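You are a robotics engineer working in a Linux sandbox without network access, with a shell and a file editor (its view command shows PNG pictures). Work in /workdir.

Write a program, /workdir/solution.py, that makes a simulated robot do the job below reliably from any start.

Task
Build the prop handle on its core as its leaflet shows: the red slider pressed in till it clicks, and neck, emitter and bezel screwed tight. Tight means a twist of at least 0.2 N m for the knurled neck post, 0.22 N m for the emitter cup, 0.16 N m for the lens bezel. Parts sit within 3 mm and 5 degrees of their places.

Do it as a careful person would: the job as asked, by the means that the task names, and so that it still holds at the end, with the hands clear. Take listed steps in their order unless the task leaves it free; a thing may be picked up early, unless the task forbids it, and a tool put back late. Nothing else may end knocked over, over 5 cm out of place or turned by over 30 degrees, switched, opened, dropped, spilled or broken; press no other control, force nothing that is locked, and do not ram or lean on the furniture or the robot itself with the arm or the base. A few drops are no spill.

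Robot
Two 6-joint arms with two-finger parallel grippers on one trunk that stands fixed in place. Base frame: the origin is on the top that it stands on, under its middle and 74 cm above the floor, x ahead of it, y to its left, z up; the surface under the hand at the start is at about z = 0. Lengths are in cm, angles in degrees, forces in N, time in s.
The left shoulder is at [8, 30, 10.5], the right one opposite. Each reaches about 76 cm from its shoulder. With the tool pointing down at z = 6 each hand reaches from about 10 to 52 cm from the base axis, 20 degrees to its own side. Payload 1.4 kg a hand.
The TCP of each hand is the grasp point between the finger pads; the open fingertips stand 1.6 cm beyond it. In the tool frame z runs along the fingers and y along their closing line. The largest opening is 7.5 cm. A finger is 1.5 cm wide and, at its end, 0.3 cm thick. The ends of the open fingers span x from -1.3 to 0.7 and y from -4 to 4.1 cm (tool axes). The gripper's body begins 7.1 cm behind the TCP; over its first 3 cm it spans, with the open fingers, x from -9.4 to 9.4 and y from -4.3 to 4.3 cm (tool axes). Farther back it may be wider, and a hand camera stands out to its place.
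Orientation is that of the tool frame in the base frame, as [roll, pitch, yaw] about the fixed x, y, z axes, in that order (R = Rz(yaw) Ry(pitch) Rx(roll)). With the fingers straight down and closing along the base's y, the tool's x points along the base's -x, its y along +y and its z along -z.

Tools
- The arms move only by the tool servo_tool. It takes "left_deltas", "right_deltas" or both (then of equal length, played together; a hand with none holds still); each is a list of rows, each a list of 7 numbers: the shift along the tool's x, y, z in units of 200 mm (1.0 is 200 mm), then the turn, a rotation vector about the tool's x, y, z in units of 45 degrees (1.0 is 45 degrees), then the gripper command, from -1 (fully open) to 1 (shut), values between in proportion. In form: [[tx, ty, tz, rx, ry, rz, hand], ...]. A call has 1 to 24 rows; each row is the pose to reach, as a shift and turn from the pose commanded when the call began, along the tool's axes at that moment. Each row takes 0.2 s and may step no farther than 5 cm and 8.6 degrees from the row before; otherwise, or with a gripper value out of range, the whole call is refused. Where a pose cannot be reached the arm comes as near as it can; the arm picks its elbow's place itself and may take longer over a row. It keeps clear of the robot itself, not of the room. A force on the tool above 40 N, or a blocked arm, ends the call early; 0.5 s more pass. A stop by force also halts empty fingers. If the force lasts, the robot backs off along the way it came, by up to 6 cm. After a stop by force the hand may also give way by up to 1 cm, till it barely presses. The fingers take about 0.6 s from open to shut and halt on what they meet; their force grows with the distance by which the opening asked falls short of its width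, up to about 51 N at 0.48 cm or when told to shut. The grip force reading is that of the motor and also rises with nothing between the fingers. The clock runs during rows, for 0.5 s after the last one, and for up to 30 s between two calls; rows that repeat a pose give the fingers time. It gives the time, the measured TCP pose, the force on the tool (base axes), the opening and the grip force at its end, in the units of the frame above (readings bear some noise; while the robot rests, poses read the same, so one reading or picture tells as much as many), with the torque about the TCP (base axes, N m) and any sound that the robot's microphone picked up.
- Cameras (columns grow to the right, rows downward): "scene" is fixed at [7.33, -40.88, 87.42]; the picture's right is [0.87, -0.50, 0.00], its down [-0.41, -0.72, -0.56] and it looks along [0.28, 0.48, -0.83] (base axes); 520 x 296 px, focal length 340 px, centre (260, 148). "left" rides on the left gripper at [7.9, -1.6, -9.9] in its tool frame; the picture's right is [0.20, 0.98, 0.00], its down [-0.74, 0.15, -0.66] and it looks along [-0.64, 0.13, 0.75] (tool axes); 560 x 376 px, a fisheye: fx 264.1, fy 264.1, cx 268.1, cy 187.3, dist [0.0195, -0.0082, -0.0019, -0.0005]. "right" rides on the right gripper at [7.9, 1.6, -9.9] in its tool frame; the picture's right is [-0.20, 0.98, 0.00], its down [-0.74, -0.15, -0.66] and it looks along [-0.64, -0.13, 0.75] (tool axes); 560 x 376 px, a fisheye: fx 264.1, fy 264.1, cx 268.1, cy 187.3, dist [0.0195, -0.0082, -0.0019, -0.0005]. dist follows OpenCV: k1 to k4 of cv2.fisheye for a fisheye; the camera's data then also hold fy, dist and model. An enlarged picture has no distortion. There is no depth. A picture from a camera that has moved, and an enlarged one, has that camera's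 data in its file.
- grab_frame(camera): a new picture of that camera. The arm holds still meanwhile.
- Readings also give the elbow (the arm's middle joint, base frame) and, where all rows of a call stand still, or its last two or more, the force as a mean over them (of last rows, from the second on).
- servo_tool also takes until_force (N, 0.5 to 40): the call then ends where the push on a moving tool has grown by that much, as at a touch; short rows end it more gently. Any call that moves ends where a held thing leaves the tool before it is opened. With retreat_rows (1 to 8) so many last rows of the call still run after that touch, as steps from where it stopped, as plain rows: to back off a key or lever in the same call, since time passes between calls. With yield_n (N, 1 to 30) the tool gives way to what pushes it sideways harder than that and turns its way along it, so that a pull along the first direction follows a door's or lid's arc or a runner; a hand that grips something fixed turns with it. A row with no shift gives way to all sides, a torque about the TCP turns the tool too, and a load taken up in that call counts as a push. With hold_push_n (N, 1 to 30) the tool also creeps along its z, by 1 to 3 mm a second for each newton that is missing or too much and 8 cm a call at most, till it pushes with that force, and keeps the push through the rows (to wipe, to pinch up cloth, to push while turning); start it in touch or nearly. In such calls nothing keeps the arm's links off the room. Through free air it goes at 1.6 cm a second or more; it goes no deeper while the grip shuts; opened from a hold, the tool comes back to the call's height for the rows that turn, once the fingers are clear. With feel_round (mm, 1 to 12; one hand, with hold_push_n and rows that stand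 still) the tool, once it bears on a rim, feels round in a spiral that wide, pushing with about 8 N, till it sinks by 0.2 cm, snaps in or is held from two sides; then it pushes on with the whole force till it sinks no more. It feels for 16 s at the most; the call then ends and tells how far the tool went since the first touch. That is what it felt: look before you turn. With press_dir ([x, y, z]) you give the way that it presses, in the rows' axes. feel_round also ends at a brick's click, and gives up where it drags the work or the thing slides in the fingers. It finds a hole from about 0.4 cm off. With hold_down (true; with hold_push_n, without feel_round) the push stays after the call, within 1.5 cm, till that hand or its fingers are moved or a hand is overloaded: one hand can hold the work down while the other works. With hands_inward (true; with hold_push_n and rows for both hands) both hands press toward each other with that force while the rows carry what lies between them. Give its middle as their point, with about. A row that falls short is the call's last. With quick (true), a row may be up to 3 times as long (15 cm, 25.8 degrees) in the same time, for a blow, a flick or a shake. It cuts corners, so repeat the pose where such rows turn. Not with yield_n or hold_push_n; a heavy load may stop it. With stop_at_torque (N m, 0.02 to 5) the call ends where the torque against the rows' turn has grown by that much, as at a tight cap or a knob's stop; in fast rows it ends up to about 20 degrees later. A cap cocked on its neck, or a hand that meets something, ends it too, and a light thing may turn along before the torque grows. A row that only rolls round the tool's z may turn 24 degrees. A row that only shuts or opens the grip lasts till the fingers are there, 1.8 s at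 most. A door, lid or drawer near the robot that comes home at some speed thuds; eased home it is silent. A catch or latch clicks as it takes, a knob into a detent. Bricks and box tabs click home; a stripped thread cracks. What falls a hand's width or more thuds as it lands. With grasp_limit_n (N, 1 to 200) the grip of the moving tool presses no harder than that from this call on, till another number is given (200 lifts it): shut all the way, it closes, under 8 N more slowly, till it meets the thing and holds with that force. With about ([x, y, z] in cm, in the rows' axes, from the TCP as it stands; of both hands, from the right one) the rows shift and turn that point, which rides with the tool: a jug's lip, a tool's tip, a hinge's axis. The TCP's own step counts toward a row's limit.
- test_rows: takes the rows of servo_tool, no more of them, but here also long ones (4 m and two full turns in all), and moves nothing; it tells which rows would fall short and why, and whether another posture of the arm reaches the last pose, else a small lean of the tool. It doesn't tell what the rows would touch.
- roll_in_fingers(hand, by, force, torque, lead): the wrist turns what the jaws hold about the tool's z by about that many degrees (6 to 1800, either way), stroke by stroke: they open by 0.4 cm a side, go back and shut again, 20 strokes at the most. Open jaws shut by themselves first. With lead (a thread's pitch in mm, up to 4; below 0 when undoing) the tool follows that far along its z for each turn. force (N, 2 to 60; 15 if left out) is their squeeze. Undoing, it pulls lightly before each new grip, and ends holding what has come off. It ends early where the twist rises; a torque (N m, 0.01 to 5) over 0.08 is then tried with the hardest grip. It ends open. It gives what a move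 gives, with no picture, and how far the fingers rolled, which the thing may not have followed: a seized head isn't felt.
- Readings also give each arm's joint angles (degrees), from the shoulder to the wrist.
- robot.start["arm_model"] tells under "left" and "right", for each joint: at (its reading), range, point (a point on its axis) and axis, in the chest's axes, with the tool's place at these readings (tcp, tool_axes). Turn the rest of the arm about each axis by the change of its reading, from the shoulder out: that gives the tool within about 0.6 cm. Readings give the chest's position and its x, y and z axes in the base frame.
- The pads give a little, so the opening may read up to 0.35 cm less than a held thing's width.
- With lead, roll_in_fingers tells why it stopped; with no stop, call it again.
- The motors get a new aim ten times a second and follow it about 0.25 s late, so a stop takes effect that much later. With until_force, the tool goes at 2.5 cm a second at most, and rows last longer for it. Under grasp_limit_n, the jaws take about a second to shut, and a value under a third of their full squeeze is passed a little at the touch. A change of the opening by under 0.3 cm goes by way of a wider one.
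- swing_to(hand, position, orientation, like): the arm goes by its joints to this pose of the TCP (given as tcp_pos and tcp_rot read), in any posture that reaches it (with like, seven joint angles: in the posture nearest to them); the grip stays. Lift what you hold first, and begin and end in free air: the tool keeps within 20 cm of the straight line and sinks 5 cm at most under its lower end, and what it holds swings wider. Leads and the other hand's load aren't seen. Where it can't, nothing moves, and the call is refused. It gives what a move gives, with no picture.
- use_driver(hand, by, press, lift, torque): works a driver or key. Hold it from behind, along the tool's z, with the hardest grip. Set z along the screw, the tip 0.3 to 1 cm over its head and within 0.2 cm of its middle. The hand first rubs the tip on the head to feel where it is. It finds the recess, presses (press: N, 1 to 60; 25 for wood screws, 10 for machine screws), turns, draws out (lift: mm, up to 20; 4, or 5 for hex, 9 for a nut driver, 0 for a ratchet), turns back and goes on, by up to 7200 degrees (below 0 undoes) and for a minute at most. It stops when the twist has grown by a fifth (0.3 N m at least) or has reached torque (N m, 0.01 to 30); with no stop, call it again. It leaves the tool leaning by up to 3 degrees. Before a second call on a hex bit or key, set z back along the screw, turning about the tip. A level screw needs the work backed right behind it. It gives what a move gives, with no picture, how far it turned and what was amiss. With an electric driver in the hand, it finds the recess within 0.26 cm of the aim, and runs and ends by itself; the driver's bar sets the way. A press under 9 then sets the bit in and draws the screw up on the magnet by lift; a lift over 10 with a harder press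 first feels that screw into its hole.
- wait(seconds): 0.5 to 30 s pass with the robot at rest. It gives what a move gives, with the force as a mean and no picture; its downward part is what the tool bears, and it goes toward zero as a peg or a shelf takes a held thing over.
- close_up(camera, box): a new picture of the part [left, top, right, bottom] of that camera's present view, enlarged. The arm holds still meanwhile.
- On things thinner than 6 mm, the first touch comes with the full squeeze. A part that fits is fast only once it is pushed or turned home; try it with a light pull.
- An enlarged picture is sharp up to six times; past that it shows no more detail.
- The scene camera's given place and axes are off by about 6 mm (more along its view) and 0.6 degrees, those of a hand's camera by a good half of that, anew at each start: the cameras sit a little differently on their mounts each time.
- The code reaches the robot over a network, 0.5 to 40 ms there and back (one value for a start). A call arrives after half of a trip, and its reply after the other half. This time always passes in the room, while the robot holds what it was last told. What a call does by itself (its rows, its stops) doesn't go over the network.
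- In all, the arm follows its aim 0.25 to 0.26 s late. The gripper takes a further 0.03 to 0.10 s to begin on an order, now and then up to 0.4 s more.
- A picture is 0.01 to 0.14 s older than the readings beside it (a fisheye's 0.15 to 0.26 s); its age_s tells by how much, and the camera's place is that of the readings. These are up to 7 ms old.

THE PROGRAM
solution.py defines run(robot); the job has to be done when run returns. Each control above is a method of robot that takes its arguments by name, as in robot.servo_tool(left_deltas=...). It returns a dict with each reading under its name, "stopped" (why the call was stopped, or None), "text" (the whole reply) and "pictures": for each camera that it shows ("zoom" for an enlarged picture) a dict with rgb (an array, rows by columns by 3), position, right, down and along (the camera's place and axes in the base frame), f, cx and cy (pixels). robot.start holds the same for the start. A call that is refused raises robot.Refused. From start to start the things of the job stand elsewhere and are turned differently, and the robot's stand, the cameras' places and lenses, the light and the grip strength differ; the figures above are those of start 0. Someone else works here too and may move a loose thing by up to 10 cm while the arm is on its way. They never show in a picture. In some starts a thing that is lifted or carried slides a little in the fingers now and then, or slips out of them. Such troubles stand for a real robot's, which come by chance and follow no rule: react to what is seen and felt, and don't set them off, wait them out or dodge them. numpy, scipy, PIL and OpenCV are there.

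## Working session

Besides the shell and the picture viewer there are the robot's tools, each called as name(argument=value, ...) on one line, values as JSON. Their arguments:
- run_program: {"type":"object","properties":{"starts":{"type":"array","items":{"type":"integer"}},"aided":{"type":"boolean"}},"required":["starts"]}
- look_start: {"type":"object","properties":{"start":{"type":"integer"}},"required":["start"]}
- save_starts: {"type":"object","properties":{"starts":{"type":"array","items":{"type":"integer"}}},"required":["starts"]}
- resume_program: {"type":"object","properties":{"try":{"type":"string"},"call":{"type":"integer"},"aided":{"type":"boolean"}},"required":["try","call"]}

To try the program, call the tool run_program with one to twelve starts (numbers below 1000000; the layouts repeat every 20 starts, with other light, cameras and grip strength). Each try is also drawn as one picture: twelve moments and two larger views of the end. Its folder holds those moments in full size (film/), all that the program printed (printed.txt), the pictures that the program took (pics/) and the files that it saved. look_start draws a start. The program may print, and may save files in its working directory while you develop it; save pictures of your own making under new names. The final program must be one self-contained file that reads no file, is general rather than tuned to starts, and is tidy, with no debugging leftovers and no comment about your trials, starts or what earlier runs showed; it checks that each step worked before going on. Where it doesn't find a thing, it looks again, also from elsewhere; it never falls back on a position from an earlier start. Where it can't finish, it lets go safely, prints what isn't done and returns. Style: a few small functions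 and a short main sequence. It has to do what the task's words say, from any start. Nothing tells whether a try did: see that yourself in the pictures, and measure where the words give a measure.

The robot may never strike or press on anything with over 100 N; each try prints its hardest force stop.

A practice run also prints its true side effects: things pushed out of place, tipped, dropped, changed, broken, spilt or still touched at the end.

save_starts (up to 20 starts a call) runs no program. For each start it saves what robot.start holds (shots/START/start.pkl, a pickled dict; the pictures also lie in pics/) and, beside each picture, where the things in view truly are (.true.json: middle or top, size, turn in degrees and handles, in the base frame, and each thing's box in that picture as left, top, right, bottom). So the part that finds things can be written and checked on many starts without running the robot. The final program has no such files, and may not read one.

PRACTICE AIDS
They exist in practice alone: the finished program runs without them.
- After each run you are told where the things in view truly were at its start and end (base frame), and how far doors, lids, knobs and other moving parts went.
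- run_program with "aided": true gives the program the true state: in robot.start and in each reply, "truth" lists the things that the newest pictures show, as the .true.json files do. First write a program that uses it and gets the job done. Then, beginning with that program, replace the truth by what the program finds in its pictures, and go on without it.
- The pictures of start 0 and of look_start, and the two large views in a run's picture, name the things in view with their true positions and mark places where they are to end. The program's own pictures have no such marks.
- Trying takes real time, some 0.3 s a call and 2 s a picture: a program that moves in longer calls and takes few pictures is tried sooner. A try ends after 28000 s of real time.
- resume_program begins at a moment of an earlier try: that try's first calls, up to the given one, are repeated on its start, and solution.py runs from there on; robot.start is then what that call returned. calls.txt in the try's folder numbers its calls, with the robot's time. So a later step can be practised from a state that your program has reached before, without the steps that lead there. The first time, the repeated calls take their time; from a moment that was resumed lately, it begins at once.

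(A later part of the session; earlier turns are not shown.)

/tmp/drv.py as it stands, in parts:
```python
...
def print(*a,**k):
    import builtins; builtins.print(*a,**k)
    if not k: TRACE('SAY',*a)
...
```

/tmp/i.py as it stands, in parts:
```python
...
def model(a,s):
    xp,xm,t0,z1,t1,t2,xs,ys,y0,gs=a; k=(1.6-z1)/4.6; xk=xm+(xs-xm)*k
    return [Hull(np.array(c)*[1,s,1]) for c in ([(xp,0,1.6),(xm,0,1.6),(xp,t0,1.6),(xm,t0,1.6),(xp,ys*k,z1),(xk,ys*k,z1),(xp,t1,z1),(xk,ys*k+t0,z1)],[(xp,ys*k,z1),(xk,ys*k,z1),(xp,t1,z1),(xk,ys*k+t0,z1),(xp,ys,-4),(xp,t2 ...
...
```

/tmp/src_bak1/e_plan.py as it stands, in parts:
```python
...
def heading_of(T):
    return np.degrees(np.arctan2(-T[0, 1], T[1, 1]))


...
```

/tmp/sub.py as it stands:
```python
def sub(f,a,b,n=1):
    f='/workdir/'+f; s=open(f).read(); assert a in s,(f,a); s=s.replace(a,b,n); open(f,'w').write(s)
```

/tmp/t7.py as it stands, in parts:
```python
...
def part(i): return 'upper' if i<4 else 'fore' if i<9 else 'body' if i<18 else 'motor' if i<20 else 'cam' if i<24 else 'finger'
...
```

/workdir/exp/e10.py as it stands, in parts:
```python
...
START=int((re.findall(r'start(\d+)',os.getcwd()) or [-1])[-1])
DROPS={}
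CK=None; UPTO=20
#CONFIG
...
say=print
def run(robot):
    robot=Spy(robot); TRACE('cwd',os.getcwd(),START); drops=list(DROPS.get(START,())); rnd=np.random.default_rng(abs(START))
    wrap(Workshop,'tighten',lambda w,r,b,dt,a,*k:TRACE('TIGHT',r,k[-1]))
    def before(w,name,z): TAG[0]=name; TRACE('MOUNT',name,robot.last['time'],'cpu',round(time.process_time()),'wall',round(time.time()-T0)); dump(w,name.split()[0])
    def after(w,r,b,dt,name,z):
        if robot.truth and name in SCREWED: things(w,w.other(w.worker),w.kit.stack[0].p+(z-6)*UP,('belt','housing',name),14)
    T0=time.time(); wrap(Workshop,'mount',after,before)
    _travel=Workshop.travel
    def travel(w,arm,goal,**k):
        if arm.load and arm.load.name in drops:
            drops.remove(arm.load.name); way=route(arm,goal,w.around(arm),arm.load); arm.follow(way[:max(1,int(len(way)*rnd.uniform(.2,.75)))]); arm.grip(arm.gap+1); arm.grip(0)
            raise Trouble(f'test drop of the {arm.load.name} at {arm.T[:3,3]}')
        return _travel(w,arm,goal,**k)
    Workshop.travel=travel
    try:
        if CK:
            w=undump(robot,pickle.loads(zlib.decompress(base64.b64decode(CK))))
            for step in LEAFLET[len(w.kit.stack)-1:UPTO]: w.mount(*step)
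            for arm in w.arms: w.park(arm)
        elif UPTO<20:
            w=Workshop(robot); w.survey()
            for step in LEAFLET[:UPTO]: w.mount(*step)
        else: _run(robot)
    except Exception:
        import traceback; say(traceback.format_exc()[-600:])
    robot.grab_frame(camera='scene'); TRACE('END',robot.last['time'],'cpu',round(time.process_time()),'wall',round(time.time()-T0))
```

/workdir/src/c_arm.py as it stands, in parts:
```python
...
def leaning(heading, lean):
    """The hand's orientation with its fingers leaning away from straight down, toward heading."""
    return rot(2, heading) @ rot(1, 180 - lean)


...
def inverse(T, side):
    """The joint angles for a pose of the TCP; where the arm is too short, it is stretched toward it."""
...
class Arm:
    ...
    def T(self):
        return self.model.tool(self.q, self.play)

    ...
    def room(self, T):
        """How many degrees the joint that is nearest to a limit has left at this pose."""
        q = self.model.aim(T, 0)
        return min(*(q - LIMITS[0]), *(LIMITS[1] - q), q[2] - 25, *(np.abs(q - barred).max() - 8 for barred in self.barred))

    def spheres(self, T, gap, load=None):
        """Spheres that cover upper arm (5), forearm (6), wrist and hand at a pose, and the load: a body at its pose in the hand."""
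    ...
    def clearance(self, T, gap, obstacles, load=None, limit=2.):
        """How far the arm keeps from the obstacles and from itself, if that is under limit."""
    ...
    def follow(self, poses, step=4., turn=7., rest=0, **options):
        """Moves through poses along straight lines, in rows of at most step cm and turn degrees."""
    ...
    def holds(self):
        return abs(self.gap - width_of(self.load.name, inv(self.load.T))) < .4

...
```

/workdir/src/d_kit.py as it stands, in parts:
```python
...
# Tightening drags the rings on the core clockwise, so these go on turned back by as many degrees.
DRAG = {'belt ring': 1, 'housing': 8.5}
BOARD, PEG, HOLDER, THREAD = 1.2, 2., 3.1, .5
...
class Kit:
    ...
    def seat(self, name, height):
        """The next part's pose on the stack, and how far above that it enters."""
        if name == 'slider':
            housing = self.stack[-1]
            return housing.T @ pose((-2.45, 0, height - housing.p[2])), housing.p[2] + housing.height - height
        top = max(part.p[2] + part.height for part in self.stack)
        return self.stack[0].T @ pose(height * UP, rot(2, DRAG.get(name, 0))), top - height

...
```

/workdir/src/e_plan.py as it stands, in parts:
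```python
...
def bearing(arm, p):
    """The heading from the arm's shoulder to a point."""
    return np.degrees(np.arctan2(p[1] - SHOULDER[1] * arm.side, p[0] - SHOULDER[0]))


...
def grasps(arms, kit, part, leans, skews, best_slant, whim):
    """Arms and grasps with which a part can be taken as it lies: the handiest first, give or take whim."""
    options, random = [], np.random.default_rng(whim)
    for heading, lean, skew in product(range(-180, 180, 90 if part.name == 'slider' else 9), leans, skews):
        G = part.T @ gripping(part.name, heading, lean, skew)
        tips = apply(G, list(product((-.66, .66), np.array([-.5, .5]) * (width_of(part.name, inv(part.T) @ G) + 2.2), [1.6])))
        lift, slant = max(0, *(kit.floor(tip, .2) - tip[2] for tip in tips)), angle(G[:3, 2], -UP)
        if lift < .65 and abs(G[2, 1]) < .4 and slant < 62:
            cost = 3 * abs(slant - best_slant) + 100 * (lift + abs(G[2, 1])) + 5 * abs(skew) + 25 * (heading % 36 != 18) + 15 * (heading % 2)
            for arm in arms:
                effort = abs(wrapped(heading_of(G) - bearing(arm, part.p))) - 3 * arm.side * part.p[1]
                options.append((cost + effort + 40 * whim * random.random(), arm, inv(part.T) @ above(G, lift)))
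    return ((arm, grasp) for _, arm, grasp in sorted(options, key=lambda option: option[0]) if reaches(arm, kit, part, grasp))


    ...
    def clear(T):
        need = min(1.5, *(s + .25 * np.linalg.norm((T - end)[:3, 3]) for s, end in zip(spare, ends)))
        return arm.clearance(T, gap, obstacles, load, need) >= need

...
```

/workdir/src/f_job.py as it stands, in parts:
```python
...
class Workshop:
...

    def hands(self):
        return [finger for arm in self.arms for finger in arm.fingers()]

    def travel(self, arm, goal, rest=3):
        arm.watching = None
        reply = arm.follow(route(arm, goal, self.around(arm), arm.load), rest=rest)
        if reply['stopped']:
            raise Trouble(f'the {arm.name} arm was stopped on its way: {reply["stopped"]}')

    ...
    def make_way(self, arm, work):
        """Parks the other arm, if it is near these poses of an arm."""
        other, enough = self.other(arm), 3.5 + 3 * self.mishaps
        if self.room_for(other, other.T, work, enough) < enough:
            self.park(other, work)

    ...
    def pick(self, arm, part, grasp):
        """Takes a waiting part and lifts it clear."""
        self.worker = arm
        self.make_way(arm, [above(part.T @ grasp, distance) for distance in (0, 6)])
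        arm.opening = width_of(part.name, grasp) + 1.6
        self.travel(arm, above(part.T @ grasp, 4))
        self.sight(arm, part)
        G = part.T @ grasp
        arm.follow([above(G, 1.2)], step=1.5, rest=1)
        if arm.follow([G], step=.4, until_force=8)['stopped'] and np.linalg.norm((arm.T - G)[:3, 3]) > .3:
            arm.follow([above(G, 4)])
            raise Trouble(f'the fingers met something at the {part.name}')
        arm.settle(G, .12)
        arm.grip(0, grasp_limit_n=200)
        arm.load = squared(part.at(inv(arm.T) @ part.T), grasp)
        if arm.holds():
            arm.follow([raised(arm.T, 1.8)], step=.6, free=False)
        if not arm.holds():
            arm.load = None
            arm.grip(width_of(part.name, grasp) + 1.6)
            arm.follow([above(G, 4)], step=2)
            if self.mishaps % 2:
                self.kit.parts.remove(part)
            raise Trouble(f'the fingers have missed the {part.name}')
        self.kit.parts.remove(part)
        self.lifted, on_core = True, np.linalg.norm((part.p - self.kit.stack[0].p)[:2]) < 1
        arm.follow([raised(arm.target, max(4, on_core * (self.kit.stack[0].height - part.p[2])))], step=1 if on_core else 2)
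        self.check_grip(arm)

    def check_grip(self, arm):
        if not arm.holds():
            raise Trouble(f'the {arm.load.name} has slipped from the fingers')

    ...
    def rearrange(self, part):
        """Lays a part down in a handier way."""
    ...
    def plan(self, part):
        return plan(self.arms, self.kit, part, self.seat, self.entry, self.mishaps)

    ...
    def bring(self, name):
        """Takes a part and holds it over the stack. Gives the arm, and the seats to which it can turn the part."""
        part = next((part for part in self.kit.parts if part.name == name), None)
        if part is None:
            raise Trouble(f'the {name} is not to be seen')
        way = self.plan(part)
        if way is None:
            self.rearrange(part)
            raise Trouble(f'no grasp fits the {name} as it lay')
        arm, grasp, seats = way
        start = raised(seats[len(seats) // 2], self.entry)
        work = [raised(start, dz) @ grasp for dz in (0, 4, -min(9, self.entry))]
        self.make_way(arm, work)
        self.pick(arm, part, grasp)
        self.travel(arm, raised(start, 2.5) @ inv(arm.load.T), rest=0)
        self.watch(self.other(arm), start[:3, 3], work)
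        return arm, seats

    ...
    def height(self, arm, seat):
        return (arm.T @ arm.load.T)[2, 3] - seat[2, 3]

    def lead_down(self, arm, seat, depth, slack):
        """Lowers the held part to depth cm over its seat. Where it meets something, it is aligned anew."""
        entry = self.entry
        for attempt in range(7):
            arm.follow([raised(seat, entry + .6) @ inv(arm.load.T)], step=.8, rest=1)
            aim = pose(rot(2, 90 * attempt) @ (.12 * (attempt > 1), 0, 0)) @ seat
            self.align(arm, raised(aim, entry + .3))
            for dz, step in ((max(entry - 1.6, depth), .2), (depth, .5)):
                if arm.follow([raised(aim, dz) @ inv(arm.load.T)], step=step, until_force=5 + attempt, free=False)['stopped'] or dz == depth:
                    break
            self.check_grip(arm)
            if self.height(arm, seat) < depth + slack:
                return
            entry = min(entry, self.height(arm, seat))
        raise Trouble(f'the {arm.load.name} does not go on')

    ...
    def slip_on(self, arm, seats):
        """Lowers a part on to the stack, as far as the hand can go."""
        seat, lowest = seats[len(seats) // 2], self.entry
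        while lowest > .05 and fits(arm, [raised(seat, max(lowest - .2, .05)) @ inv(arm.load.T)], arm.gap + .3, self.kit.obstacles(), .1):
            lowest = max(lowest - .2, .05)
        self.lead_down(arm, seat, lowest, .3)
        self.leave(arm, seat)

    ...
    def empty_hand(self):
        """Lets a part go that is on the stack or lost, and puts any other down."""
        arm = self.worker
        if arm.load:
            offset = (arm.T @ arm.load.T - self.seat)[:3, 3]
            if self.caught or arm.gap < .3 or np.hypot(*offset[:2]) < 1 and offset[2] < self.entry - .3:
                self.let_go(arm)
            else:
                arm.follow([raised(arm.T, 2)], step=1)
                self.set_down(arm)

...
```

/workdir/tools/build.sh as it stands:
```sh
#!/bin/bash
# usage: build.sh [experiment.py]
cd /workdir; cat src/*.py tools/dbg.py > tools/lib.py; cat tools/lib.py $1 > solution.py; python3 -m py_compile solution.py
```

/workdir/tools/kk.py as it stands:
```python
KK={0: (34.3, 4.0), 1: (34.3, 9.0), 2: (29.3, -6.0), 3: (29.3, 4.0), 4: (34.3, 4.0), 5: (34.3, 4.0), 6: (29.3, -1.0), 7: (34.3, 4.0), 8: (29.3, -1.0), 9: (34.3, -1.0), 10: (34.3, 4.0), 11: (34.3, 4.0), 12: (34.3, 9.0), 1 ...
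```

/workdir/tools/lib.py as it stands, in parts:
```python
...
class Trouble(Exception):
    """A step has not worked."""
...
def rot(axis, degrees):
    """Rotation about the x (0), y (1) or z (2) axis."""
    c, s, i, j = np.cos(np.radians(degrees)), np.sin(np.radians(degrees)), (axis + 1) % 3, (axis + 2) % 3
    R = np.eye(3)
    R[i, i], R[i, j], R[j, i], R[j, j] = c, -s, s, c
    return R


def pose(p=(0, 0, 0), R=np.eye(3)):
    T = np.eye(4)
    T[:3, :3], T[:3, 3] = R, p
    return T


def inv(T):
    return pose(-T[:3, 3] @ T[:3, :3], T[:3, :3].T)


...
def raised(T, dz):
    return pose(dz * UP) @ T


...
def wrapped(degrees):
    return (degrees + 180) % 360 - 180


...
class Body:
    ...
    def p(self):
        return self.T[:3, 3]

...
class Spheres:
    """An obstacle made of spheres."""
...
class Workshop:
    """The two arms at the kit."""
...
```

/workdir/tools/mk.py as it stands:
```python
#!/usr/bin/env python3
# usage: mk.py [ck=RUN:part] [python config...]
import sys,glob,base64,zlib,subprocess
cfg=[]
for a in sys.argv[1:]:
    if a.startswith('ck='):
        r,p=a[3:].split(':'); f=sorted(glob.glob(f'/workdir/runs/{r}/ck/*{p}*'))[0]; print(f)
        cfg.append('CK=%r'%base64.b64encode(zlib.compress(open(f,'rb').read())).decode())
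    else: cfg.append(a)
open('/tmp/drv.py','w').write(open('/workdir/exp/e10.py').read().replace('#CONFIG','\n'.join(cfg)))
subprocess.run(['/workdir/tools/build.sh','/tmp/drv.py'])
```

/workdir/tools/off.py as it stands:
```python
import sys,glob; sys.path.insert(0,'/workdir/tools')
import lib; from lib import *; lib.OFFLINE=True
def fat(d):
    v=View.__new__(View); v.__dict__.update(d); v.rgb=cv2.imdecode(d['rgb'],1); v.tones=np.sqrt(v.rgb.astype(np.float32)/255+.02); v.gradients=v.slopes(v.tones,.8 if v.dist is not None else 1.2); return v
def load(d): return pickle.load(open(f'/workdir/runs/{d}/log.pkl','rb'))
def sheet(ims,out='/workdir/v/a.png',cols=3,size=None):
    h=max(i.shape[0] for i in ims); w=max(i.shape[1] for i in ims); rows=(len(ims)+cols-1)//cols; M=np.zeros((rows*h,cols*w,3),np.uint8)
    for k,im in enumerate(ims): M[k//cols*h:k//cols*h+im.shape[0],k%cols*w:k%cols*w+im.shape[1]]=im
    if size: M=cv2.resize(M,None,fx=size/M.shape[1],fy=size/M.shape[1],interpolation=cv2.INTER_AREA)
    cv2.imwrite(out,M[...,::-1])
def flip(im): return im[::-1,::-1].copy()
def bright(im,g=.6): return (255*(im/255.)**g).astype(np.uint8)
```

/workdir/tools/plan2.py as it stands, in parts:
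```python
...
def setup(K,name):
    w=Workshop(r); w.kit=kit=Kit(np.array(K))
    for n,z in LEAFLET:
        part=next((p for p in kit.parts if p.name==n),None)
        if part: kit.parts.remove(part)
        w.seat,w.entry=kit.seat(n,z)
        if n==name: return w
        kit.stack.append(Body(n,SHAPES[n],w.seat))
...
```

```bash
cd /workdir && for s in 86 88; do grep -v ' fit ' runs/039_start$s/trace.txt | grep -B7 -A6 "met something" | cut -c1-210; echo ======; done
```

```text
[118] CHOOSE leather ring left heading -18 lean 40 cpu 0.2
[118] PICK leather ring left [21.59 16.98  2.8 ] tilt 0 heading -18 slant 40 lean 40
[119] servo_tool l 19  t 260.4 p [20.66, 17.28, 8.05] F [1.1, 0.1, 0.5] M [-0.02, 0.03, -0.01] gap 4.91 0.1 |  
[119] TRAVEL left [20.92 17.19  7.74] -18 cpu 0.1
[122] servo_tool l 3  t 262.2 p [20.68, 17.35, 5.23] F [0.0, -0.3, 0.5] M [0.01, -0.03, 0.01] gap 4.91 0.0 |  
[123] servo_tool l 3 {'until_force': 8} t 263.4 p [20.78, 17.34, 4.49] F [-1.5, 0.4, -0.9] M [0.02, 0.03, 0.0] gap 4.91 0.2 |  left hand out of reach, approached as far as the arm can: row 3 (row 3: the arm wou
[124] servo_tool l 1  t 264.1 p [20.86, 17.23, 8.03] F [0.9, -0.7, -1.7] M [-0.03, -0.03, -0.02] gap 4.91 0.0 |  
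[124] SAY Mishap: the fingers met something at the leather ring.
[124] CHOOSE leather ring left heading -90 lean 40 cpu 0.3
[125] servo_tool r 24  t 270.0 p [26.59, -26.05, 19.47] F [0.4, -0.2, 0.4] M [-0.01, 0.03, 0.0] gap 7.5 0.0 |  
[126] servo_tool r 7  t 271.9 p [26.02, -31.39, 16.96] F [0.7, 1.3, -0.2] M [0.02, 0.04, -0.03] gap 7.5 0.0 |  
[126] TRAVEL right [ 26. -32.  17.] 0 cpu 0.2
[126] PICK leather ring left [21.66 16.91  2.8 ] tilt 0 heading -90 slant 40 lean 40
[127] servo_tool l 24  t 278.6 p [23.26, 16.66, 9.98] F [0.2, -0.2, 0.2] M [-0.01, -0.03, 0.01] gap 4.91 0.0 |  
--
[208] PICK brass spacer left [21.59 24.48  2.25] tilt 0 heading 18 slant 40 lean 40
[209] servo_tool l 24  t 398.3 p [20.83, 24.51, 7.4] F [-0.1, -0.2, -0.1] M [-0.03, -0.02, -0.03] gap 5.03 0.0 |  
[210] servo_tool l 1  t 399.1 p [20.83, 24.51, 7.4] F [0.1, 0.0, -0.6] M [0.0, 0.02, 0.0] gap 5.03 0.1 |  
[210] TRAVEL left [20.92 24.26  7.09] 18 cpu 0.1
[213] servo_tool l 3  t 400.6 p [20.73, 24.74, 4.56] F [-0.1, -0.4, 1.8] M [0.03, 0.0, 0.04] gap 5.03 0.1 |  
[214] servo_tool l 4 {'until_force': 8} t 401.7 p [20.75, 24.64, 4.21] F [-0.2, -0.3, -0.4] M [0.0, 0.0, 0.03] gap 5.03 0.1 |  left hand out of reach, approached as far as the arm can: row 3 (row 3: the arm wou
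[215] servo_tool l 1  t 402.4 p [20.72, 24.48, 7.17] F [-0.7, 1.8, -1.2] M [-0.01, 0.01, -0.01] gap 5.03 0.0 |  
[215] SAY Mishap: the fingers met something at the brass spacer.
[215] CHOOSE brass spacer left heading 18 lean 30 cpu 0.2
[216] servo_tool r 24  t 408.1 p [26.65, -25.89, 19.38] F [0.1, 1.2, 0.2] M [0.01, 0.01, -0.04] gap 7.5 0.1 |  
[217] servo_tool r 7  t 410.1 p [26.12, -31.33, 16.96] F [0.4, 0.0, 0.8] M [0.0, 0.06, 0.0] gap 7.5 0.0 |  
[217] TRAVEL right [ 26. -32.  17.] 0 cpu 0.2
[217] PICK brass spacer left [21.53 24.49  2.25] tilt 0 heading 18 slant 30 lean 30
[218] servo_tool l 9  t 412.4 p [21.0, 24.56, 7.41] F [0.8, -0.3, 0.7] M [0.01, 0.02, 0.0] gap 5.03 0.1 |  
--
[740] servo_tool l 24  t 1285.9 p [27.89, 4.5, 38.86] F [0.4, -0.2, 0.8] M [0.01, 0.0, 0.01] gap 4.28 0.2 |  
[741] servo_tool l 24  t 1291.2 p [11.24, -17.96, 7.88] F [0.9, -1.2, 0.4] M [0.0, -0.01, 0.03] gap 4.28 0.0 |  
[741] TRAVEL left [ 11.63 -18.02   6.84] -93 cpu 9.0
[743] RECOGNISE lamp [ 11.6  -18.73   1.15] (array([ 11.73, -18.59,   1.15]), 0) cpu 5.1
[744] servo_tool l 3  t 1297.5 p [11.11, -17.93, 6.54] F [0.6, -0.8, 0.1] M [0.02, -0.02, -0.05] gap 4.28 0.2 |  left hand out of reach, approached as far as the arm can: row 2 (row 2: the arm would meet the ro
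[745] servo_tool l 8 {'until_force': 8} t 1298.3 p [11.1, -17.93, 6.54] F [0.1, -0.2, 0.5] M [0.02, 0.0, -0.01] gap 4.28 0.0 |  left hand out of reach, approached as far as the arm can: row 1 (row 1: the arm wo
[746] servo_tool l 1  t 1299.0 p [11.11, -17.87, 7.54] F [0.6, 0.4, -0.8] M [-0.05, 0.0, -0.02] gap 4.28 0.0 |  
[746] SAY Mishap: the fingers met something at the lamp.
[746] CHOOSE lamp left heading -90 lean 50 cpu 0.4
[746] PICK lamp left [ 11.73 -18.59   1.15] tilt 0 heading -90 slant 50 lean 50
[747] servo_tool r 9  t 1301.8 p [25.99, -31.45, 16.98] F [0.9, -0.2, 1.2] M [0.02, 0.05, -0.05] gap 5.28 0.0 |  
[747] TRAVEL right [ 26. -32.  17.] 0 cpu 0.1
[748] servo_tool l 9  t 1304.2 p [11.16, -17.58, 7.6] F [-0.2, -1.8, -0.1] M [0.04, 0.01, -0.02] gap 4.28 0.1 |  
[748] TRAVEL left [ 11.73 -17.75   6.71] -90 cpu 0.1
======
[107] CHOOSE leather ring left heading -18 lean 40 cpu 0.2
[107] PICK leather ring left [22.27 18.58  2.8 ] tilt 0 heading -18 slant 40 lean 40
[108] servo_tool l 19  t 223.3 p [21.26, 18.76, 6.8] F [0.4, -1.0, 0.6] M [0.01, -0.03, 0.03] gap 4.92 0.1 |  
[108] TRAVEL left [21.6  18.8   7.74] -18 cpu 0.1
[111] servo_tool l 3  t 224.9 p [21.26, 18.76, 6.8] F [0.5, -1.5, -0.2] M [-0.01, -0.02, 0.01] gap 4.92 0.1 |  left hand out of reach, approached as far as the arm can: row 1 (row 1: the arm would meet the robo
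[112] servo_tool l 11 {'until_force': 8} t 225.7 p [21.22, 18.75, 6.81] F [0.0, 0.9, -0.5] M [0.0, -0.02, 0.03] gap 4.92 0.1 |  left hand out of reach, approached as far as the arm can: row 1 (row 1: the arm wo
[113] servo_tool l 1  t 226.4 p [21.22, 18.75, 6.81] F [-0.1, 0.1, 0.0] M [-0.01, 0.0, 0.0] gap 4.92 0.2 |  left hand out of reach, approached as far as the arm can: row 1 (row 1: the arm would meet the robot's
[113] SAY Mishap: the fingers met something at the leather ring.
[113] CHOOSE leather ring left heading -72 lean 40 cpu 0.2
[114] servo_tool r 24  t 232.2 p [26.51, -25.76, 20.36] F [-0.3, 0.0, 1.2] M [-0.01, 0.03, -0.03] gap 7.5 0.0 |  
[115] servo_tool r 10  t 234.7 p [25.34, -33.12, 17.04] F [0.5, -0.9, 1.4] M [0.02, 0.03, 0.01] gap 7.5 0.0 |  
[115] TRAVEL right [ 26. -32.  17.] 0 cpu 0.2
[115] PICK leather ring left [22.16 18.62  2.8 ] tilt 0 heading -72 slant 40 lean 40
[116] servo_tool l 24  t 241.0 p [21.18, 18.43, 7.44] F [0.9, 0.3, 0.4] M [0.05, 0.01, 0.0] gap 4.92 0.1 |  
--
[206] PICK brass spacer left [22.27 26.08  2.25] tilt 0 heading 18 slant 40 lean 40
[207] servo_tool l 24  t 369.8 p [20.74, 25.68, 6.31] F [0.2, 0.1, 0.0] M [-0.04, -0.01, -0.02] gap 5.03 0.0 |  
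[208] servo_tool l 1  t 370.6 p [20.74, 25.68, 6.31] F [0.1, 1.2, -0.4] M [0.0, 0.0, 0.03] gap 5.03 0.0 |  
[208] TRAVEL left [21.6  25.86  7.09] 18 cpu 0.1
[211] servo_tool l 3  t 372.2 p [20.55, 26.01, 3.43] F [0.3, -1.1, 0.8] M [-0.02, 0.01, 0.0] gap 5.03 0.1 |  
[212] servo_tool l 3 {'until_force': 8} t 373.0 p [20.49, 26.01, 3.35] F [1.2, 0.3, 0.8] M [-0.01, 0.03, 0.02] gap 5.03 0.1 |  left hand out of reach, approached as far as the arm can: row 1 (row 1: the arm wou
[213] servo_tool l 1  t 373.7 p [20.62, 25.82, 6.18] F [-0.1, -0.9, 0.1] M [-0.01, -0.01, 0.0] gap 5.03 0.1 |  
[213] SAY Mishap: the fingers met something at the brass spacer.
[213] CHOOSE brass spacer left heading 18 lean 30 cpu 0.2
[214] servo_tool r 24  t 379.5 p [26.42, -25.73, 20.38] F [0.4, -0.5, 0.9] M [-0.03, -0.02, -0.04] gap 7.5 0.0 |  
[215] servo_tool r 10  t 382.0 p [25.35, -33.18, 17.05] F [0.5, -1.0, 1.3] M [0.01, 0.01, 0.02] gap 7.5 0.0 |  
[215] TRAVEL right [ 26. -32.  17.] 0 cpu 0.2
[215] PICK brass spacer left [22.13 26.    2.25] tilt 0 heading 18 slant 30 lean 30
[216] servo_tool l 9  t 384.4 p [20.48, 25.51, 6.61] F [0.5, -0.1, -0.8] M [0.01, 0.0, 0.02] gap 5.03 0.1 |  
======
```

```bash
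cd /workdir && export OMP_NUM_THREADS=1 OPENBLAS_NUM_THREADS=1 && cat > /tmp/tr4.py <<'EOF'
import pickle,numpy as np,sys,re
sys.path.insert(0,'/workdir/tools'); sys.argv=sys.argv[:1]
from plan2 import *
o=pickle.load(open('/workdir/runs/037_start6/out.pkl','rb'))
w=setup((28.8,-1),'bezel'); arm=w.arms[0]; arm.model.x[:]=0
rows=[]
for G,t,c in o:
    if 'every row' in t: rows.append((1,G))
    elif "row 2 (row 2: the arm would meet the robot's body" in t and 'row 1' not in t:
        s=float(re.findall(r'short by ([\d.]+) cm',t)[0]); rows.append((0,pose((s,0,0))@G))
rows+=[(2,pose(p,leaning(h,l))) for p,h,l in (((20.78,17.34,4.49),-18,40),((20.75,24.64,4.21),18,40),((21.26,18.76,6.8),-18,40),((20.49,26.01,3.35),18,40))]
for k,G in rows:
    q=inverse(G,1); s=arm.spheres(G,5.2); cam=s[24]
    d=np.linalg.norm(cam[:2]-(6,30))
    if q[0]<200 and (d<12.5 or k!=1 and G[1,3]>0): print(k,'cam',cam[:3].round(1),'d',d.round(1),'q',q.round(),'self',round(Spheres(s[:4]-[0,0,0,1.3]).clearance(s[11:],9),1),'base',round(w.kit.room[4].clearance(s[4:],9),1),'trunk',round(w.kit.room[3].clearance(s[4:],9),1))
EOF
python3 /tmp/tr4.py | sort
```

```text
0 cam [ 0.1  5.7 13.9] d 25.0 q [ 78.   6. 118.  56.  89.  54.] self 9 base 9 trunk -0.9
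0 cam [ 0.1  7.4 11.3] d 23.4 q [ 88.  -2. 123.  40. 106.  38.] self 9 base 9 trunk -1.2
0 cam [ 5.1 13.4 11.9] d 16.6 q [ 83.  -3. 126.  43.  92.   7.] self 6.6 base 8.4 trunk -0.8
0 cam [ 5.4 11.4 16. ] d 18.6 q [ 83.  13. 109.  65.  89.   6.] self 9 base 9 trunk -0.8
0 cam [ 5.6 17.6  7.1] d 12.4 q [ 85. -32. 152.  19.  89.  -1.] self 2.9 base 3.9 trunk -0.7
0 cam [ 5.9 17.6 13.9] d 12.4 q [ 83.  -2. 126.  56.  90.   0.] self 2.9 base 4.2 trunk -0.7
0 cam [ 7.2 13.5  8. ] d 16.5 q [ 82. -12. 139.  22.  88.  -3.] self 6.7 base 4.9 trunk -0.8
0 cam [ 7.5 16.2  5. ] d 13.9 q [ 69. -33. 157.  16. 111.  23.] self 5.0 base 1.9 trunk 7.5
0 cam [ 9.8 17.4  5.8] d 13.2 q [ 61. -41. 158.  17. 111.  20.] self 4.1 base 1.1 trunk 9
0 cam [11.  17.8  5.9] d 13.2 q [ 64. -37. 157.   9.  77. -10.] self 4.1 base 1.4 trunk 5.6
0 cam [12.1 21.3  3.6] d 10.6 q [ 57. -39. 162.  13.  68. -22.] self 2.9 base -0.5 trunk 6.2
0 cam [12.2 19.7  4.5] d 12.0 q [ 51. -50. 165.   7.  93.   2.] self 3.6 base -2.0 trunk 9
0 cam [12.6 21.   6. ] d 11.2 q [ 54. -41. 157.  18.  70. -19.] self 2.1 base 1.3 trunk 8.3
0 cam [14.5 17.2 12.4] d 15.4 q [100. -14. 142.  54.  93. -63.] self 3.2 base 2.2 trunk -1.7
0 cam [16.6 11.3  4.6] d 21.5 q [ 65.  -8. 138.  28.  41. -62.] self 9 base 6.0 trunk -0.5
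0 cam [17.1 22.4 -0.1] d 13.5 q [ 35. -15. 154.  46.  29. -96.] self 3.7 base 2.2 trunk 7.7
0 cam [17.4 23.4  5.4] d 13.2 q [ 49. -27. 149.  52.  48. -82.] self 2.5 base 2.8 trunk 8.7
0 cam [5.9 5.5 3.8] d 24.5 q [ 81.  -5. 138.  30. 135.  67.] self 9 base 9 trunk -0.1
1 cam [ 0.7 21.3 15. ] d 10.2 q [ 90. -45. 137.  60. 115.  39.] self 1.5 base 2.0 trunk 6.4
1 cam [ 2.  19.3 18.4] d 11.5 q [ 78. -16. 126.  68.  91.  23.] self 4.5 base 3.3 trunk 4.4
1 cam [ 2.  19.7  8.6] d 11.0 q [ 88. -28. 148.  35.  99.  19.] self 1.3 base 2.8 trunk 1.1
1 cam [ 2.  20.4 15.6] d 10.4 q [ 83. -22. 133.  58.  94.  20.] self 2.0 base 2.2 trunk 2.7
1 cam [ 3.2 18.3 19.4] d 12.0 q [ 78.  -7. 121.  72.  88.  16.] self 5.5 base 3.8 trunk 3.5
1 cam [ 6.1 18.5 17.7] d 11.5 q [ 77. -19. 124.  58.  92.   5.] self 3.9 base 3.3 trunk 3.6
1 cam [ 6.1 19.1  7.6] d 10.9 q [ 70. -28. 150.  31.  98.  15.] self 1.4 base 2.7 trunk 6.0
1 cam [ 6.5 18.7 12.1] d 11.3 q [ 79. -30. 140.  38.  90.   1.] self 1.3 base 3.1 trunk 2.4
1 cam [ 6.6 18.2 10.9] d 11.8 q [ 87. -28. 141.  34.  83. -11.] self 1.7 base 3.6 trunk -1.9
1 cam [ 7.6 18.7 18.5] d 11.4 q [ 73. -21. 122.  58.  90.   1.] self 4.3 base 3.2 trunk 4.9
1 cam [ 9.1 18.1 15.4] d 12.3 q [ 85. -17. 127.  52.  83. -21.] self 3.4 base 4.1 trunk -2.1
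1 cam [10.7 22.4 17. ] d 8.9 q [ 79. -19. 129.  63.  87. -24.] self 1.5 base 0.7 trunk 2.4
1 cam [10.8 21.4 18.1] d 9.8 q [ 90. -22. 127.  66.  84. -34.] self 3.1 base 1.6 trunk 0.3
1 cam [11.3 21.   2.3] d 10.4 q [ 62. -43. 164.  22.  45. -44.] self 2.2 base -1.6 trunk 3.5
1 cam [12.  20.   4.5] d 11.7 q [ 55. -46. 163.  10.  67. -16.] self 3.3 base -1.2 trunk 7.2
1 cam [12.9 21.4 14.9] d 11.0 q [ 65. -17. 130.  54.  85. -23.] self 2.0 base 2.8 trunk 6.2
1 cam [13.7 21.2 14.6] d 11.7 q [ 70. -34. 133.  60.  59. -54.] self 2.6 base 3.5 trunk 4.6
1 cam [14.1 23.   6. ] d 10.7 q [ 44. -41. 157.  23.  65. -26.] self 1.7 base 1.6 trunk 9
1 cam [14.4 22.5  8.4] d 11.3 q [ 56. -18. 144.  35.  80. -26.] self 1.5 base 3.1 trunk 7.8
1 cam [16.3 24.4  6.2] d 11.7 q [ 49. -33. 151.  51.  49. -72.] self 2.2 base 3.2 trunk 9
1 cam [17.5 25.5  6.7] d 12.4 q [ 46. -28. 150.  42.  61. -59.] self 3.2 base 2.7 trunk 8.6
2 cam [ 8.5 19.7  7. ] d 10.6 q [ 53. -43. 155.  34. 112.  28.] self 1.4 base 2.2 trunk 9
2 cam [ 9.  21.1  9.3] d 9.4 q [ 47. -47. 151.  40. 108.  23.] self -0.4 base 1.2 trunk 9
2 cam [ 9.2 20.7  5.9] d 9.9 q [ 40. -51. 158.  49. 123.  51.] self -0.2 base -0.1 trunk 9
2 cam [ 9.4 19.3  6.7] d 11.3 q [ 44. -46. 155.  50. 125.  56.] self 0.5 base 1.0 trunk 9
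```

```bash
cd /workdir && export OMP_NUM_THREADS=1 OPENBLAS_NUM_THREADS=1 && cp -r src /tmp/src_bak7 && python3 - <<'EOF'
import sys; sys.path.insert(0,'/tmp')
from sub import sub
sub('src/e_plan.py',"""                effort = abs(wrapped(heading_of(G) - bearing(arm, part.p))) - 3 * arm.side * part.p[1]
""","""                folded = max(0, -30 - inverse(G, arm.side)[1])
                effort = abs(wrapped(heading_of(G) - bearing(arm, part.p))) - 3 * arm.side * part.p[1] + 4 * folded
""")
sub('src/f_job.py','''        """Takes a waiting part and lifts it clear."""''','''        """Takes a waiting part and lifts it clear, unless it has entered: the core might come out of its holder with it."""''')
sub('src/f_job.py',"""        if arm.holds():
            arm.follow([raised(arm.T, 1.8)], step=.6, free=False)
""","""        if arm.holds() and not self.entered(part.p):
            arm.follow([raised(arm.T, 1.8)], step=.6, free=False)
""")
sub('src/f_job.py',"""        self.lifted, on_core = True, np.linalg.norm((part.p - self.kit.stack[0].p)[:2]) < 1
        arm.follow([raised(arm.target, max(4, on_core * (self.kit.stack[0].height - part.p[2])))], step=1 if on_core else 2)
        self.check_grip(arm)
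""","""        self.lifted = True
        if not self.entered(part.p):
            arm.follow([raised(arm.target, 4)], step=2)
            self.check_grip(arm)
""")
sub('src/f_job.py',"""    def hands(self):""","""    def entered(self, foot):
        \"\"\"Whether the present part, with its foot at this place, has begun to go on.\"\"\"
        offset = foot - self.seat[:3, 3]
        return np.hypot(*offset[:2]) < 1 and offset[2] < self.entry - .3

    def hands(self):""")
sub('src/f_job.py',"""        way = self.plan(part)
        if way is None:
            self.rearrange(part)
            raise Trouble(f'no grasp fits the {name} as it lay')
        arm, grasp, seats = way
        start = raised(seats[len(seats) // 2], self.entry)
        work = [raised(start, dz) @ grasp for dz in (0, 4, -min(9, self.entry))]
        self.make_way(arm, work)
        self.pick(arm, part, grasp)
        self.travel(arm, raised(start, 2.5) @ inv(arm.load.T), rest=0)
""","""        way, entered = self.plan(part), self.entered(part.p)
        if way is None:
            if not entered:
                self.rearrange(part)
            raise Trouble(f'no grasp fits the {name} as it lay')
        (arm, grasp, seats), height = way, part.p[2] - self.seat[2, 3] if entered else self.entry
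        start = raised(seats[len(seats) // 2], height)
        work = [raised(start, dz) @ grasp for dz in (0, 4, -min(9, height))]
        self.make_way(arm, work)
        self.pick(arm, part, grasp)
        if not self.entered(part.p):
            self.travel(arm, raised(start, 2.5) @ inv(arm.load.T), rest=0)
""")
sub('src/f_job.py',"""        entry = self.entry
        for attempt""","""        entry = min(self.entry, self.height(arm, seat) - .2)
        for attempt""")
sub('src/f_job.py',"""        seat, lowest = seats[len(seats) // 2], self.entry
""","""        seat, lowest = seats[len(seats) // 2], min(self.entry, self.height(arm, seats[0]))
""")
sub('src/f_job.py',"""            offset = (arm.T @ arm.load.T - self.seat)[:3, 3]
            if self.caught or arm.gap < .3 or np.hypot(*offset[:2]) < 1 and offset[2] < self.entry - .3:
""","""            if self.caught or arm.gap < .3 or self.entered((arm.T @ arm.load.T)[:3, 3]):
""")
sub('src/d_kit.py',"DRAG = {'belt ring': 1, ","DRAG = {'belt ring': 1.5, ")
EOF
grep -n "on_core" src/*.py; grep -v ' fit ' runs/039_start88/trace.txt | grep -B7 -A40 "held thing left" | cut -c1-190 | grep -v servo_tool
```

```text
src/e_plan.py:84:    on_core, hopeless = np.linalg.norm((part.p - kit.stack[0].p)[:2]) < 1, set()
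src/e_plan.py:85:    for arm, grasp in grasps(arms, kit, part, range(25, 65, 5), [0], 55 if on_core else 40, whim):
[304] TRAVEL left [37.2  18.8   7.74] -18 cpu 0.1
[313] SAY Mishap: the left arm was stopped on its way: stopped in row 11 (left hand): the held thing left the tool; the commanded pose is now the measured one.
[316] TRAVEL left [28.83 15.35 14.  ] -45 cpu 0.1
[318] RECOGNISE leather ring [38.15 13.52  1.3 ] (array([37.2 , 13.74,  2.58]), 16) cpu 5.0
[318] CHOOSE leather ring left heading -42 lean 30 cpu 0.2
[320] TRAVEL right [ 26. -32.  17.] 0 cpu 0.2
[320] PICK leather ring left [37.2  13.74  2.58] tilt 16 heading -42 slant 46 lean 30
[321] TRAVEL left [36.9  14.62  7.42] -42 cpu 0.2
[323] RECOGNISE leather ring [37.2  13.74  2.58] (array([37.25, 13.77,  2.43]), 17) cpu 5.4
[331] TRAVEL left [28.96  0.54 23.37] -52 cpu 0.4
[333] TRAVEL right [17.15 -6.85 29.05] 30 cpu 0.4
[337] MEASURE leather ring seen 2 change [ 0.03 -0.12  0.03] [1.83 1.8  0.11] at [-0.01 -0.12 19.57] tilt 3.1 
[342] MEASURE leather ring seen 2 change [-0.05 -0.05  0.01] [0.24 0.59 0.01] at [-0.02 -0.04 19.31] tilt 0.6 
[346] DOWN leather ring [0.02 0.07 0.15] (0.05, 0.3)
[349] SEAT leather ring 109.9 
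```

```bash
cd /workdir && export OMP_NUM_THREADS=1 OPENBLAS_NUM_THREADS=1 && python3 - <<'EOF'
import sys; sys.path.insert(0,'/tmp')
from sub import sub
sub('exp/e10.py',"DROPS={}\n","DROPS={}; TURNS={}; SLIPS={}\n")
sub('exp/e10.py',"    Workshop.travel=travel\n","""    Workshop.travel=travel
    turns=dict(TURNS.get(START,{})); _leave=Workshop.leave; slips=list(SLIPS.get(START,())); _down=Workshop.lead_down
    def leave(w,arm,seat):
        if arm.load.name in turns:
            P=arm.T@arm.load.T; arm.follow([P@pose(R=rot(2,turns.pop(arm.load.name)))@inv(arm.load.T)],turn=3,rest=2); say('test turn')
        return _leave(w,arm,seat)
    def down(w,arm,seat,*a):
        _down(w,arm,seat,*a)
        if arm.load.name in slips: slips.remove(arm.load.name); raise Trouble('test trouble after leading down')
    Workshop.leave=leave; Workshop.lead_down=down
""")
sub('exp/e10.py',"    try:\n        if CK","    global UPTO\n    if isinstance(UPTO,dict): UPTO=UPTO[START]\n    try:\n        if CK")
EOF
tools/mk.py "TURNS={94:{'belt ring':14,'housing':-10},46:{'belt ring':-9,'housing':12}}" "SLIPS={94:['slider','neck'],46:['slider']}" "UPTO={94:13,46:11}"
```

```text
(no output)
```

run_program(starts=[94,46], aided=true)

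```text
start 94: the program ran to its end; ended at 1992 s after 932 calls; force stops 0; side effects: none; picture: runs/040_start94/film.png
truly, at the start (base frame, cm): belt ring middle [34.3, 14.1, 2.3], turned -90.0 degrees; ribbed collar middle [42.1, 30.0, 2.5], turned -90.0 degrees; leather grip ring middle [26.5, 22.5, 2.8], turned -90.0 degrees; brass spacer middle [34.3, 37.5, 2.3], turned -90.0 degrees; leather grip ring middle [42.1, 15.0, 2.8], turned -90.0 degrees; brass spacer middle [26.5, 30.0, 2.3], turned -90.0 degrees; leather grip ring middle [34.3, 22.5, 2.8], turned -90.0 degrees; brass spacer middle [26.5, 15.0, 2.3], turned -90.0 degrees; leather grip ring middle [42.1, 22.5, 2.8], turned -90.0 degrees; switch housing middle [33.6, 30.0, 4.1], turned -90.0 degrees; copper ring middle [26.5, -22.6, 2.4], turned -90.0 degrees; small cooling fin middle [26.5, -7.0, 2.5], turned -90.0 degrees; medium cooling fin middle [42.1, -22.6, 2.5], turned -90.0 degrees; large cooling fin middle [34.3, -7.0, 2.5], turned -90.0 degrees; lamp module middle [40.7, 6.4, 2.4], turned -151.0 degrees; green lens middle [43.3, -32.7, 2.2], turned -43.0 degrees
truly, at the end (base frame, cm): ribbed collar middle [33.5, 4.0, 4.6], turned -152.0 degrees; leather grip ring middle [33.5, 4.0, 10.0], turned -116.0 degrees; brass spacer middle [33.5, 4.0, 11.1], turned -81.0 degrees; leather grip ring middle [33.5, 4.0, 12.1], turned -116.0 degrees; switch housing middle [32.7, 3.9, 15.0], turned -82.0 degrees; copper ring middle [26.5, -22.6, 2.4], turned -90.0 degrees; small cooling fin middle [26.5, -7.0, 2.5], turned -90.0 degrees; medium cooling fin middle [42.1, -22.6, 2.5], turned -90.0 degrees; large cooling fin middle [34.3, -7.0, 2.5], turned -90.0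 degrees; lamp module middle [40.7, 6.4, 2.4], turned -151.0 degrees; green lens middle [43.3, -32.7, 2.2], turned -43.0 degrees; switch slider middle [31.0, 3.6, 17.0], turned -84.0 degrees; knurled neck post middle [34.3, -14.8, 4.9], turned -90.0 degrees; emitter cup middle [42.1, -14.8, 3.6], turned -90.0 degrees; lens bezel middle [19.3, -0.7, 2.0], turned 106.0 degrees; handle core middle [33.5, 4.0, 10.2], turned -90.0 degrees
test turn
Mishap: the belt ring does not sit on the stack as it should.
Mishap: the belt ring is not to be seen in the hand.
test turn
Mishap: the housing does not sit on the stack as it should.
Mishap: test trouble after leading down.
Mishap: the slider is not to be seen.
Mishap: the slider is not to be seen.
Mishap: the slider is not to be seen.
Mishap: the slider is not to be seen.
Mishap: the slider is not to be seen.
Mishap: the slider is not to be seen.
Mishap: the slider is not to be seen.
Mishap: the slider is not to be seen.
Mishap: the slider is not to be seen.
Mishap: the slider is not to be seen.
Mishap: the slider is not to be seen.
Mishap: the slider is not to be seen.
Mishap: the slider is not to be seen.
Traceback (most recent call last):
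  File "solution.py", line 1747, in run
    for step in LEAFLET[:UPTO]: w.mount(*step)
                                ~~~~~~~^^^^^^^
  File "solution.py", line 1655, in g
    t=time.process_time(); r=f(self,*a,**k)
                             ~^^^^^^^^^^^^^
  File "solution.py", line 1586, in mount
    raise Trouble(f'the {name} could not be mounted')
<run_path>.Trouble: the slider could not be mounted

start 46: the program ran to its end; ended at 1436 s after 576 calls; force stops 0; side effects: none; picture: runs/040_start46/film.png
truly, at the start (base frame, cm): belt ring middle [29.3, 9.1, 2.3], turned -90.0 degrees; ribbed collar middle [37.1, 25.0, 2.5], turned -90.0 degrees; leather grip ring middle [21.5, 17.5, 2.8], turned -90.0 degrees; brass spacer middle [29.3, 32.5, 2.3], turned -90.0 degrees; leather grip ring middle [37.1, 10.0, 2.8], turned -90.0 degrees; brass spacer middle [21.5, 25.0, 2.3], turned -90.0 degrees; leather grip ring middle [29.3, 17.5, 2.8], turned -90.0 degrees; brass spacer middle [21.5, 10.0, 2.3], turned -90.0 degrees; leather grip ring middle [37.1, 17.5, 2.8], turned -90.0 degrees; switch housing middle [28.6, 25.0, 4.1], turned -90.0 degrees; copper ring middle [21.5, -27.6, 2.4], turned -90.0 degrees; small cooling fin middle [21.5, -12.0, 2.5], turned -90.0 degrees; medium cooling fin middle [37.1, -27.6, 2.5], turned -90.0 degrees; large cooling fin middle [29.3, -12.0, 2.5], turned -90.0 degrees; lamp module middle [11.5, -18.0, 1.2], turned 146.0 degrees; green lens middle [12.2, -0.7, 1.0], turned -77.0 degrees
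truly, at the end (base frame, cm): belt ring middle [28.4, -2.6, 3.9], turned -88.0 degrees; ribbed collar middle [36.9, 24.3, 2.5], turned -90.0 degrees; leather grip ring middle [21.3, 16.7, 2.8], turned -90.0 degrees; brass spacer middle [29.1, 31.7, 2.3], turned -90.0 degrees; leather grip ring middle [37.0, 9.3, 2.8], turned -90.0 degrees; brass spacer middle [21.3, 24.2, 2.3], turned -90.0 degrees; leather grip ring middle [29.1, 16.7, 2.8], turned -90.0 degrees; brass spacer middle [21.4, 9.2, 2.3], turned -90.0 degrees; leather grip ring middle [36.9, 16.8, 2.8], turned -90.0 degrees; switch housing middle [28.4, 24.2, 4.1], turned -90.0 degrees; small cooling fin middle [21.4, -12.8, 2.5], turned -90.0 degrees; medium cooling fin middle [37.1, -28.3, 2.5], turned -90.0 degrees; large cooling fin middle [29.2, -12.8, 2.5], turned -90.0 degrees; lamp module middle [11.5, -18.0, 1.2], turned 146.0 degrees; green lens middle [12.2, -0.7, 1.0], turned -77.0 degrees; switch slider middle [37.0, -12.7, 3.0], turned -90.0 degrees
test turn
Mishap: the belt ring does not sit on the stack as it should.
Mishap: the belt ring is not to be seen in the hand.
Mishap: the belt ring is not where it was.
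Mishap: no grasp fits the belt ring as it lay.
Mishap: the belt ring is not to be seen.
Mishap: the belt ring is not to be seen.
Mishap: the belt ring is not to be seen.
Mishap: the belt ring is not to be seen.
Mishap: the belt ring is not to be seen.
Mishap: the belt ring is not to be seen.
Mishap: the belt ring is not to be seen.
Mishap: the belt ring is not to be seen.
Mishap: the belt ring is not to be seen.
Mishap: the belt ring is not to be seen.
Traceback (most recent call last):
  File "solution.py", line 1747, in run
    for step in LEAFLET[:UPTO]: w.mount(*step)
                                ~~~~~~~^^^^^^^
  File "solution.py", line 1655, in g
    t=time.process_time(); r=f(self,*a,**k)
                             ~^^^^^^^^^^^^^
  File "solution.py", line 1586, in mount
    raise Trouble(f'the {name} could not be mounted')
<run_path>.Trouble: the belt ring could not be mounted
```

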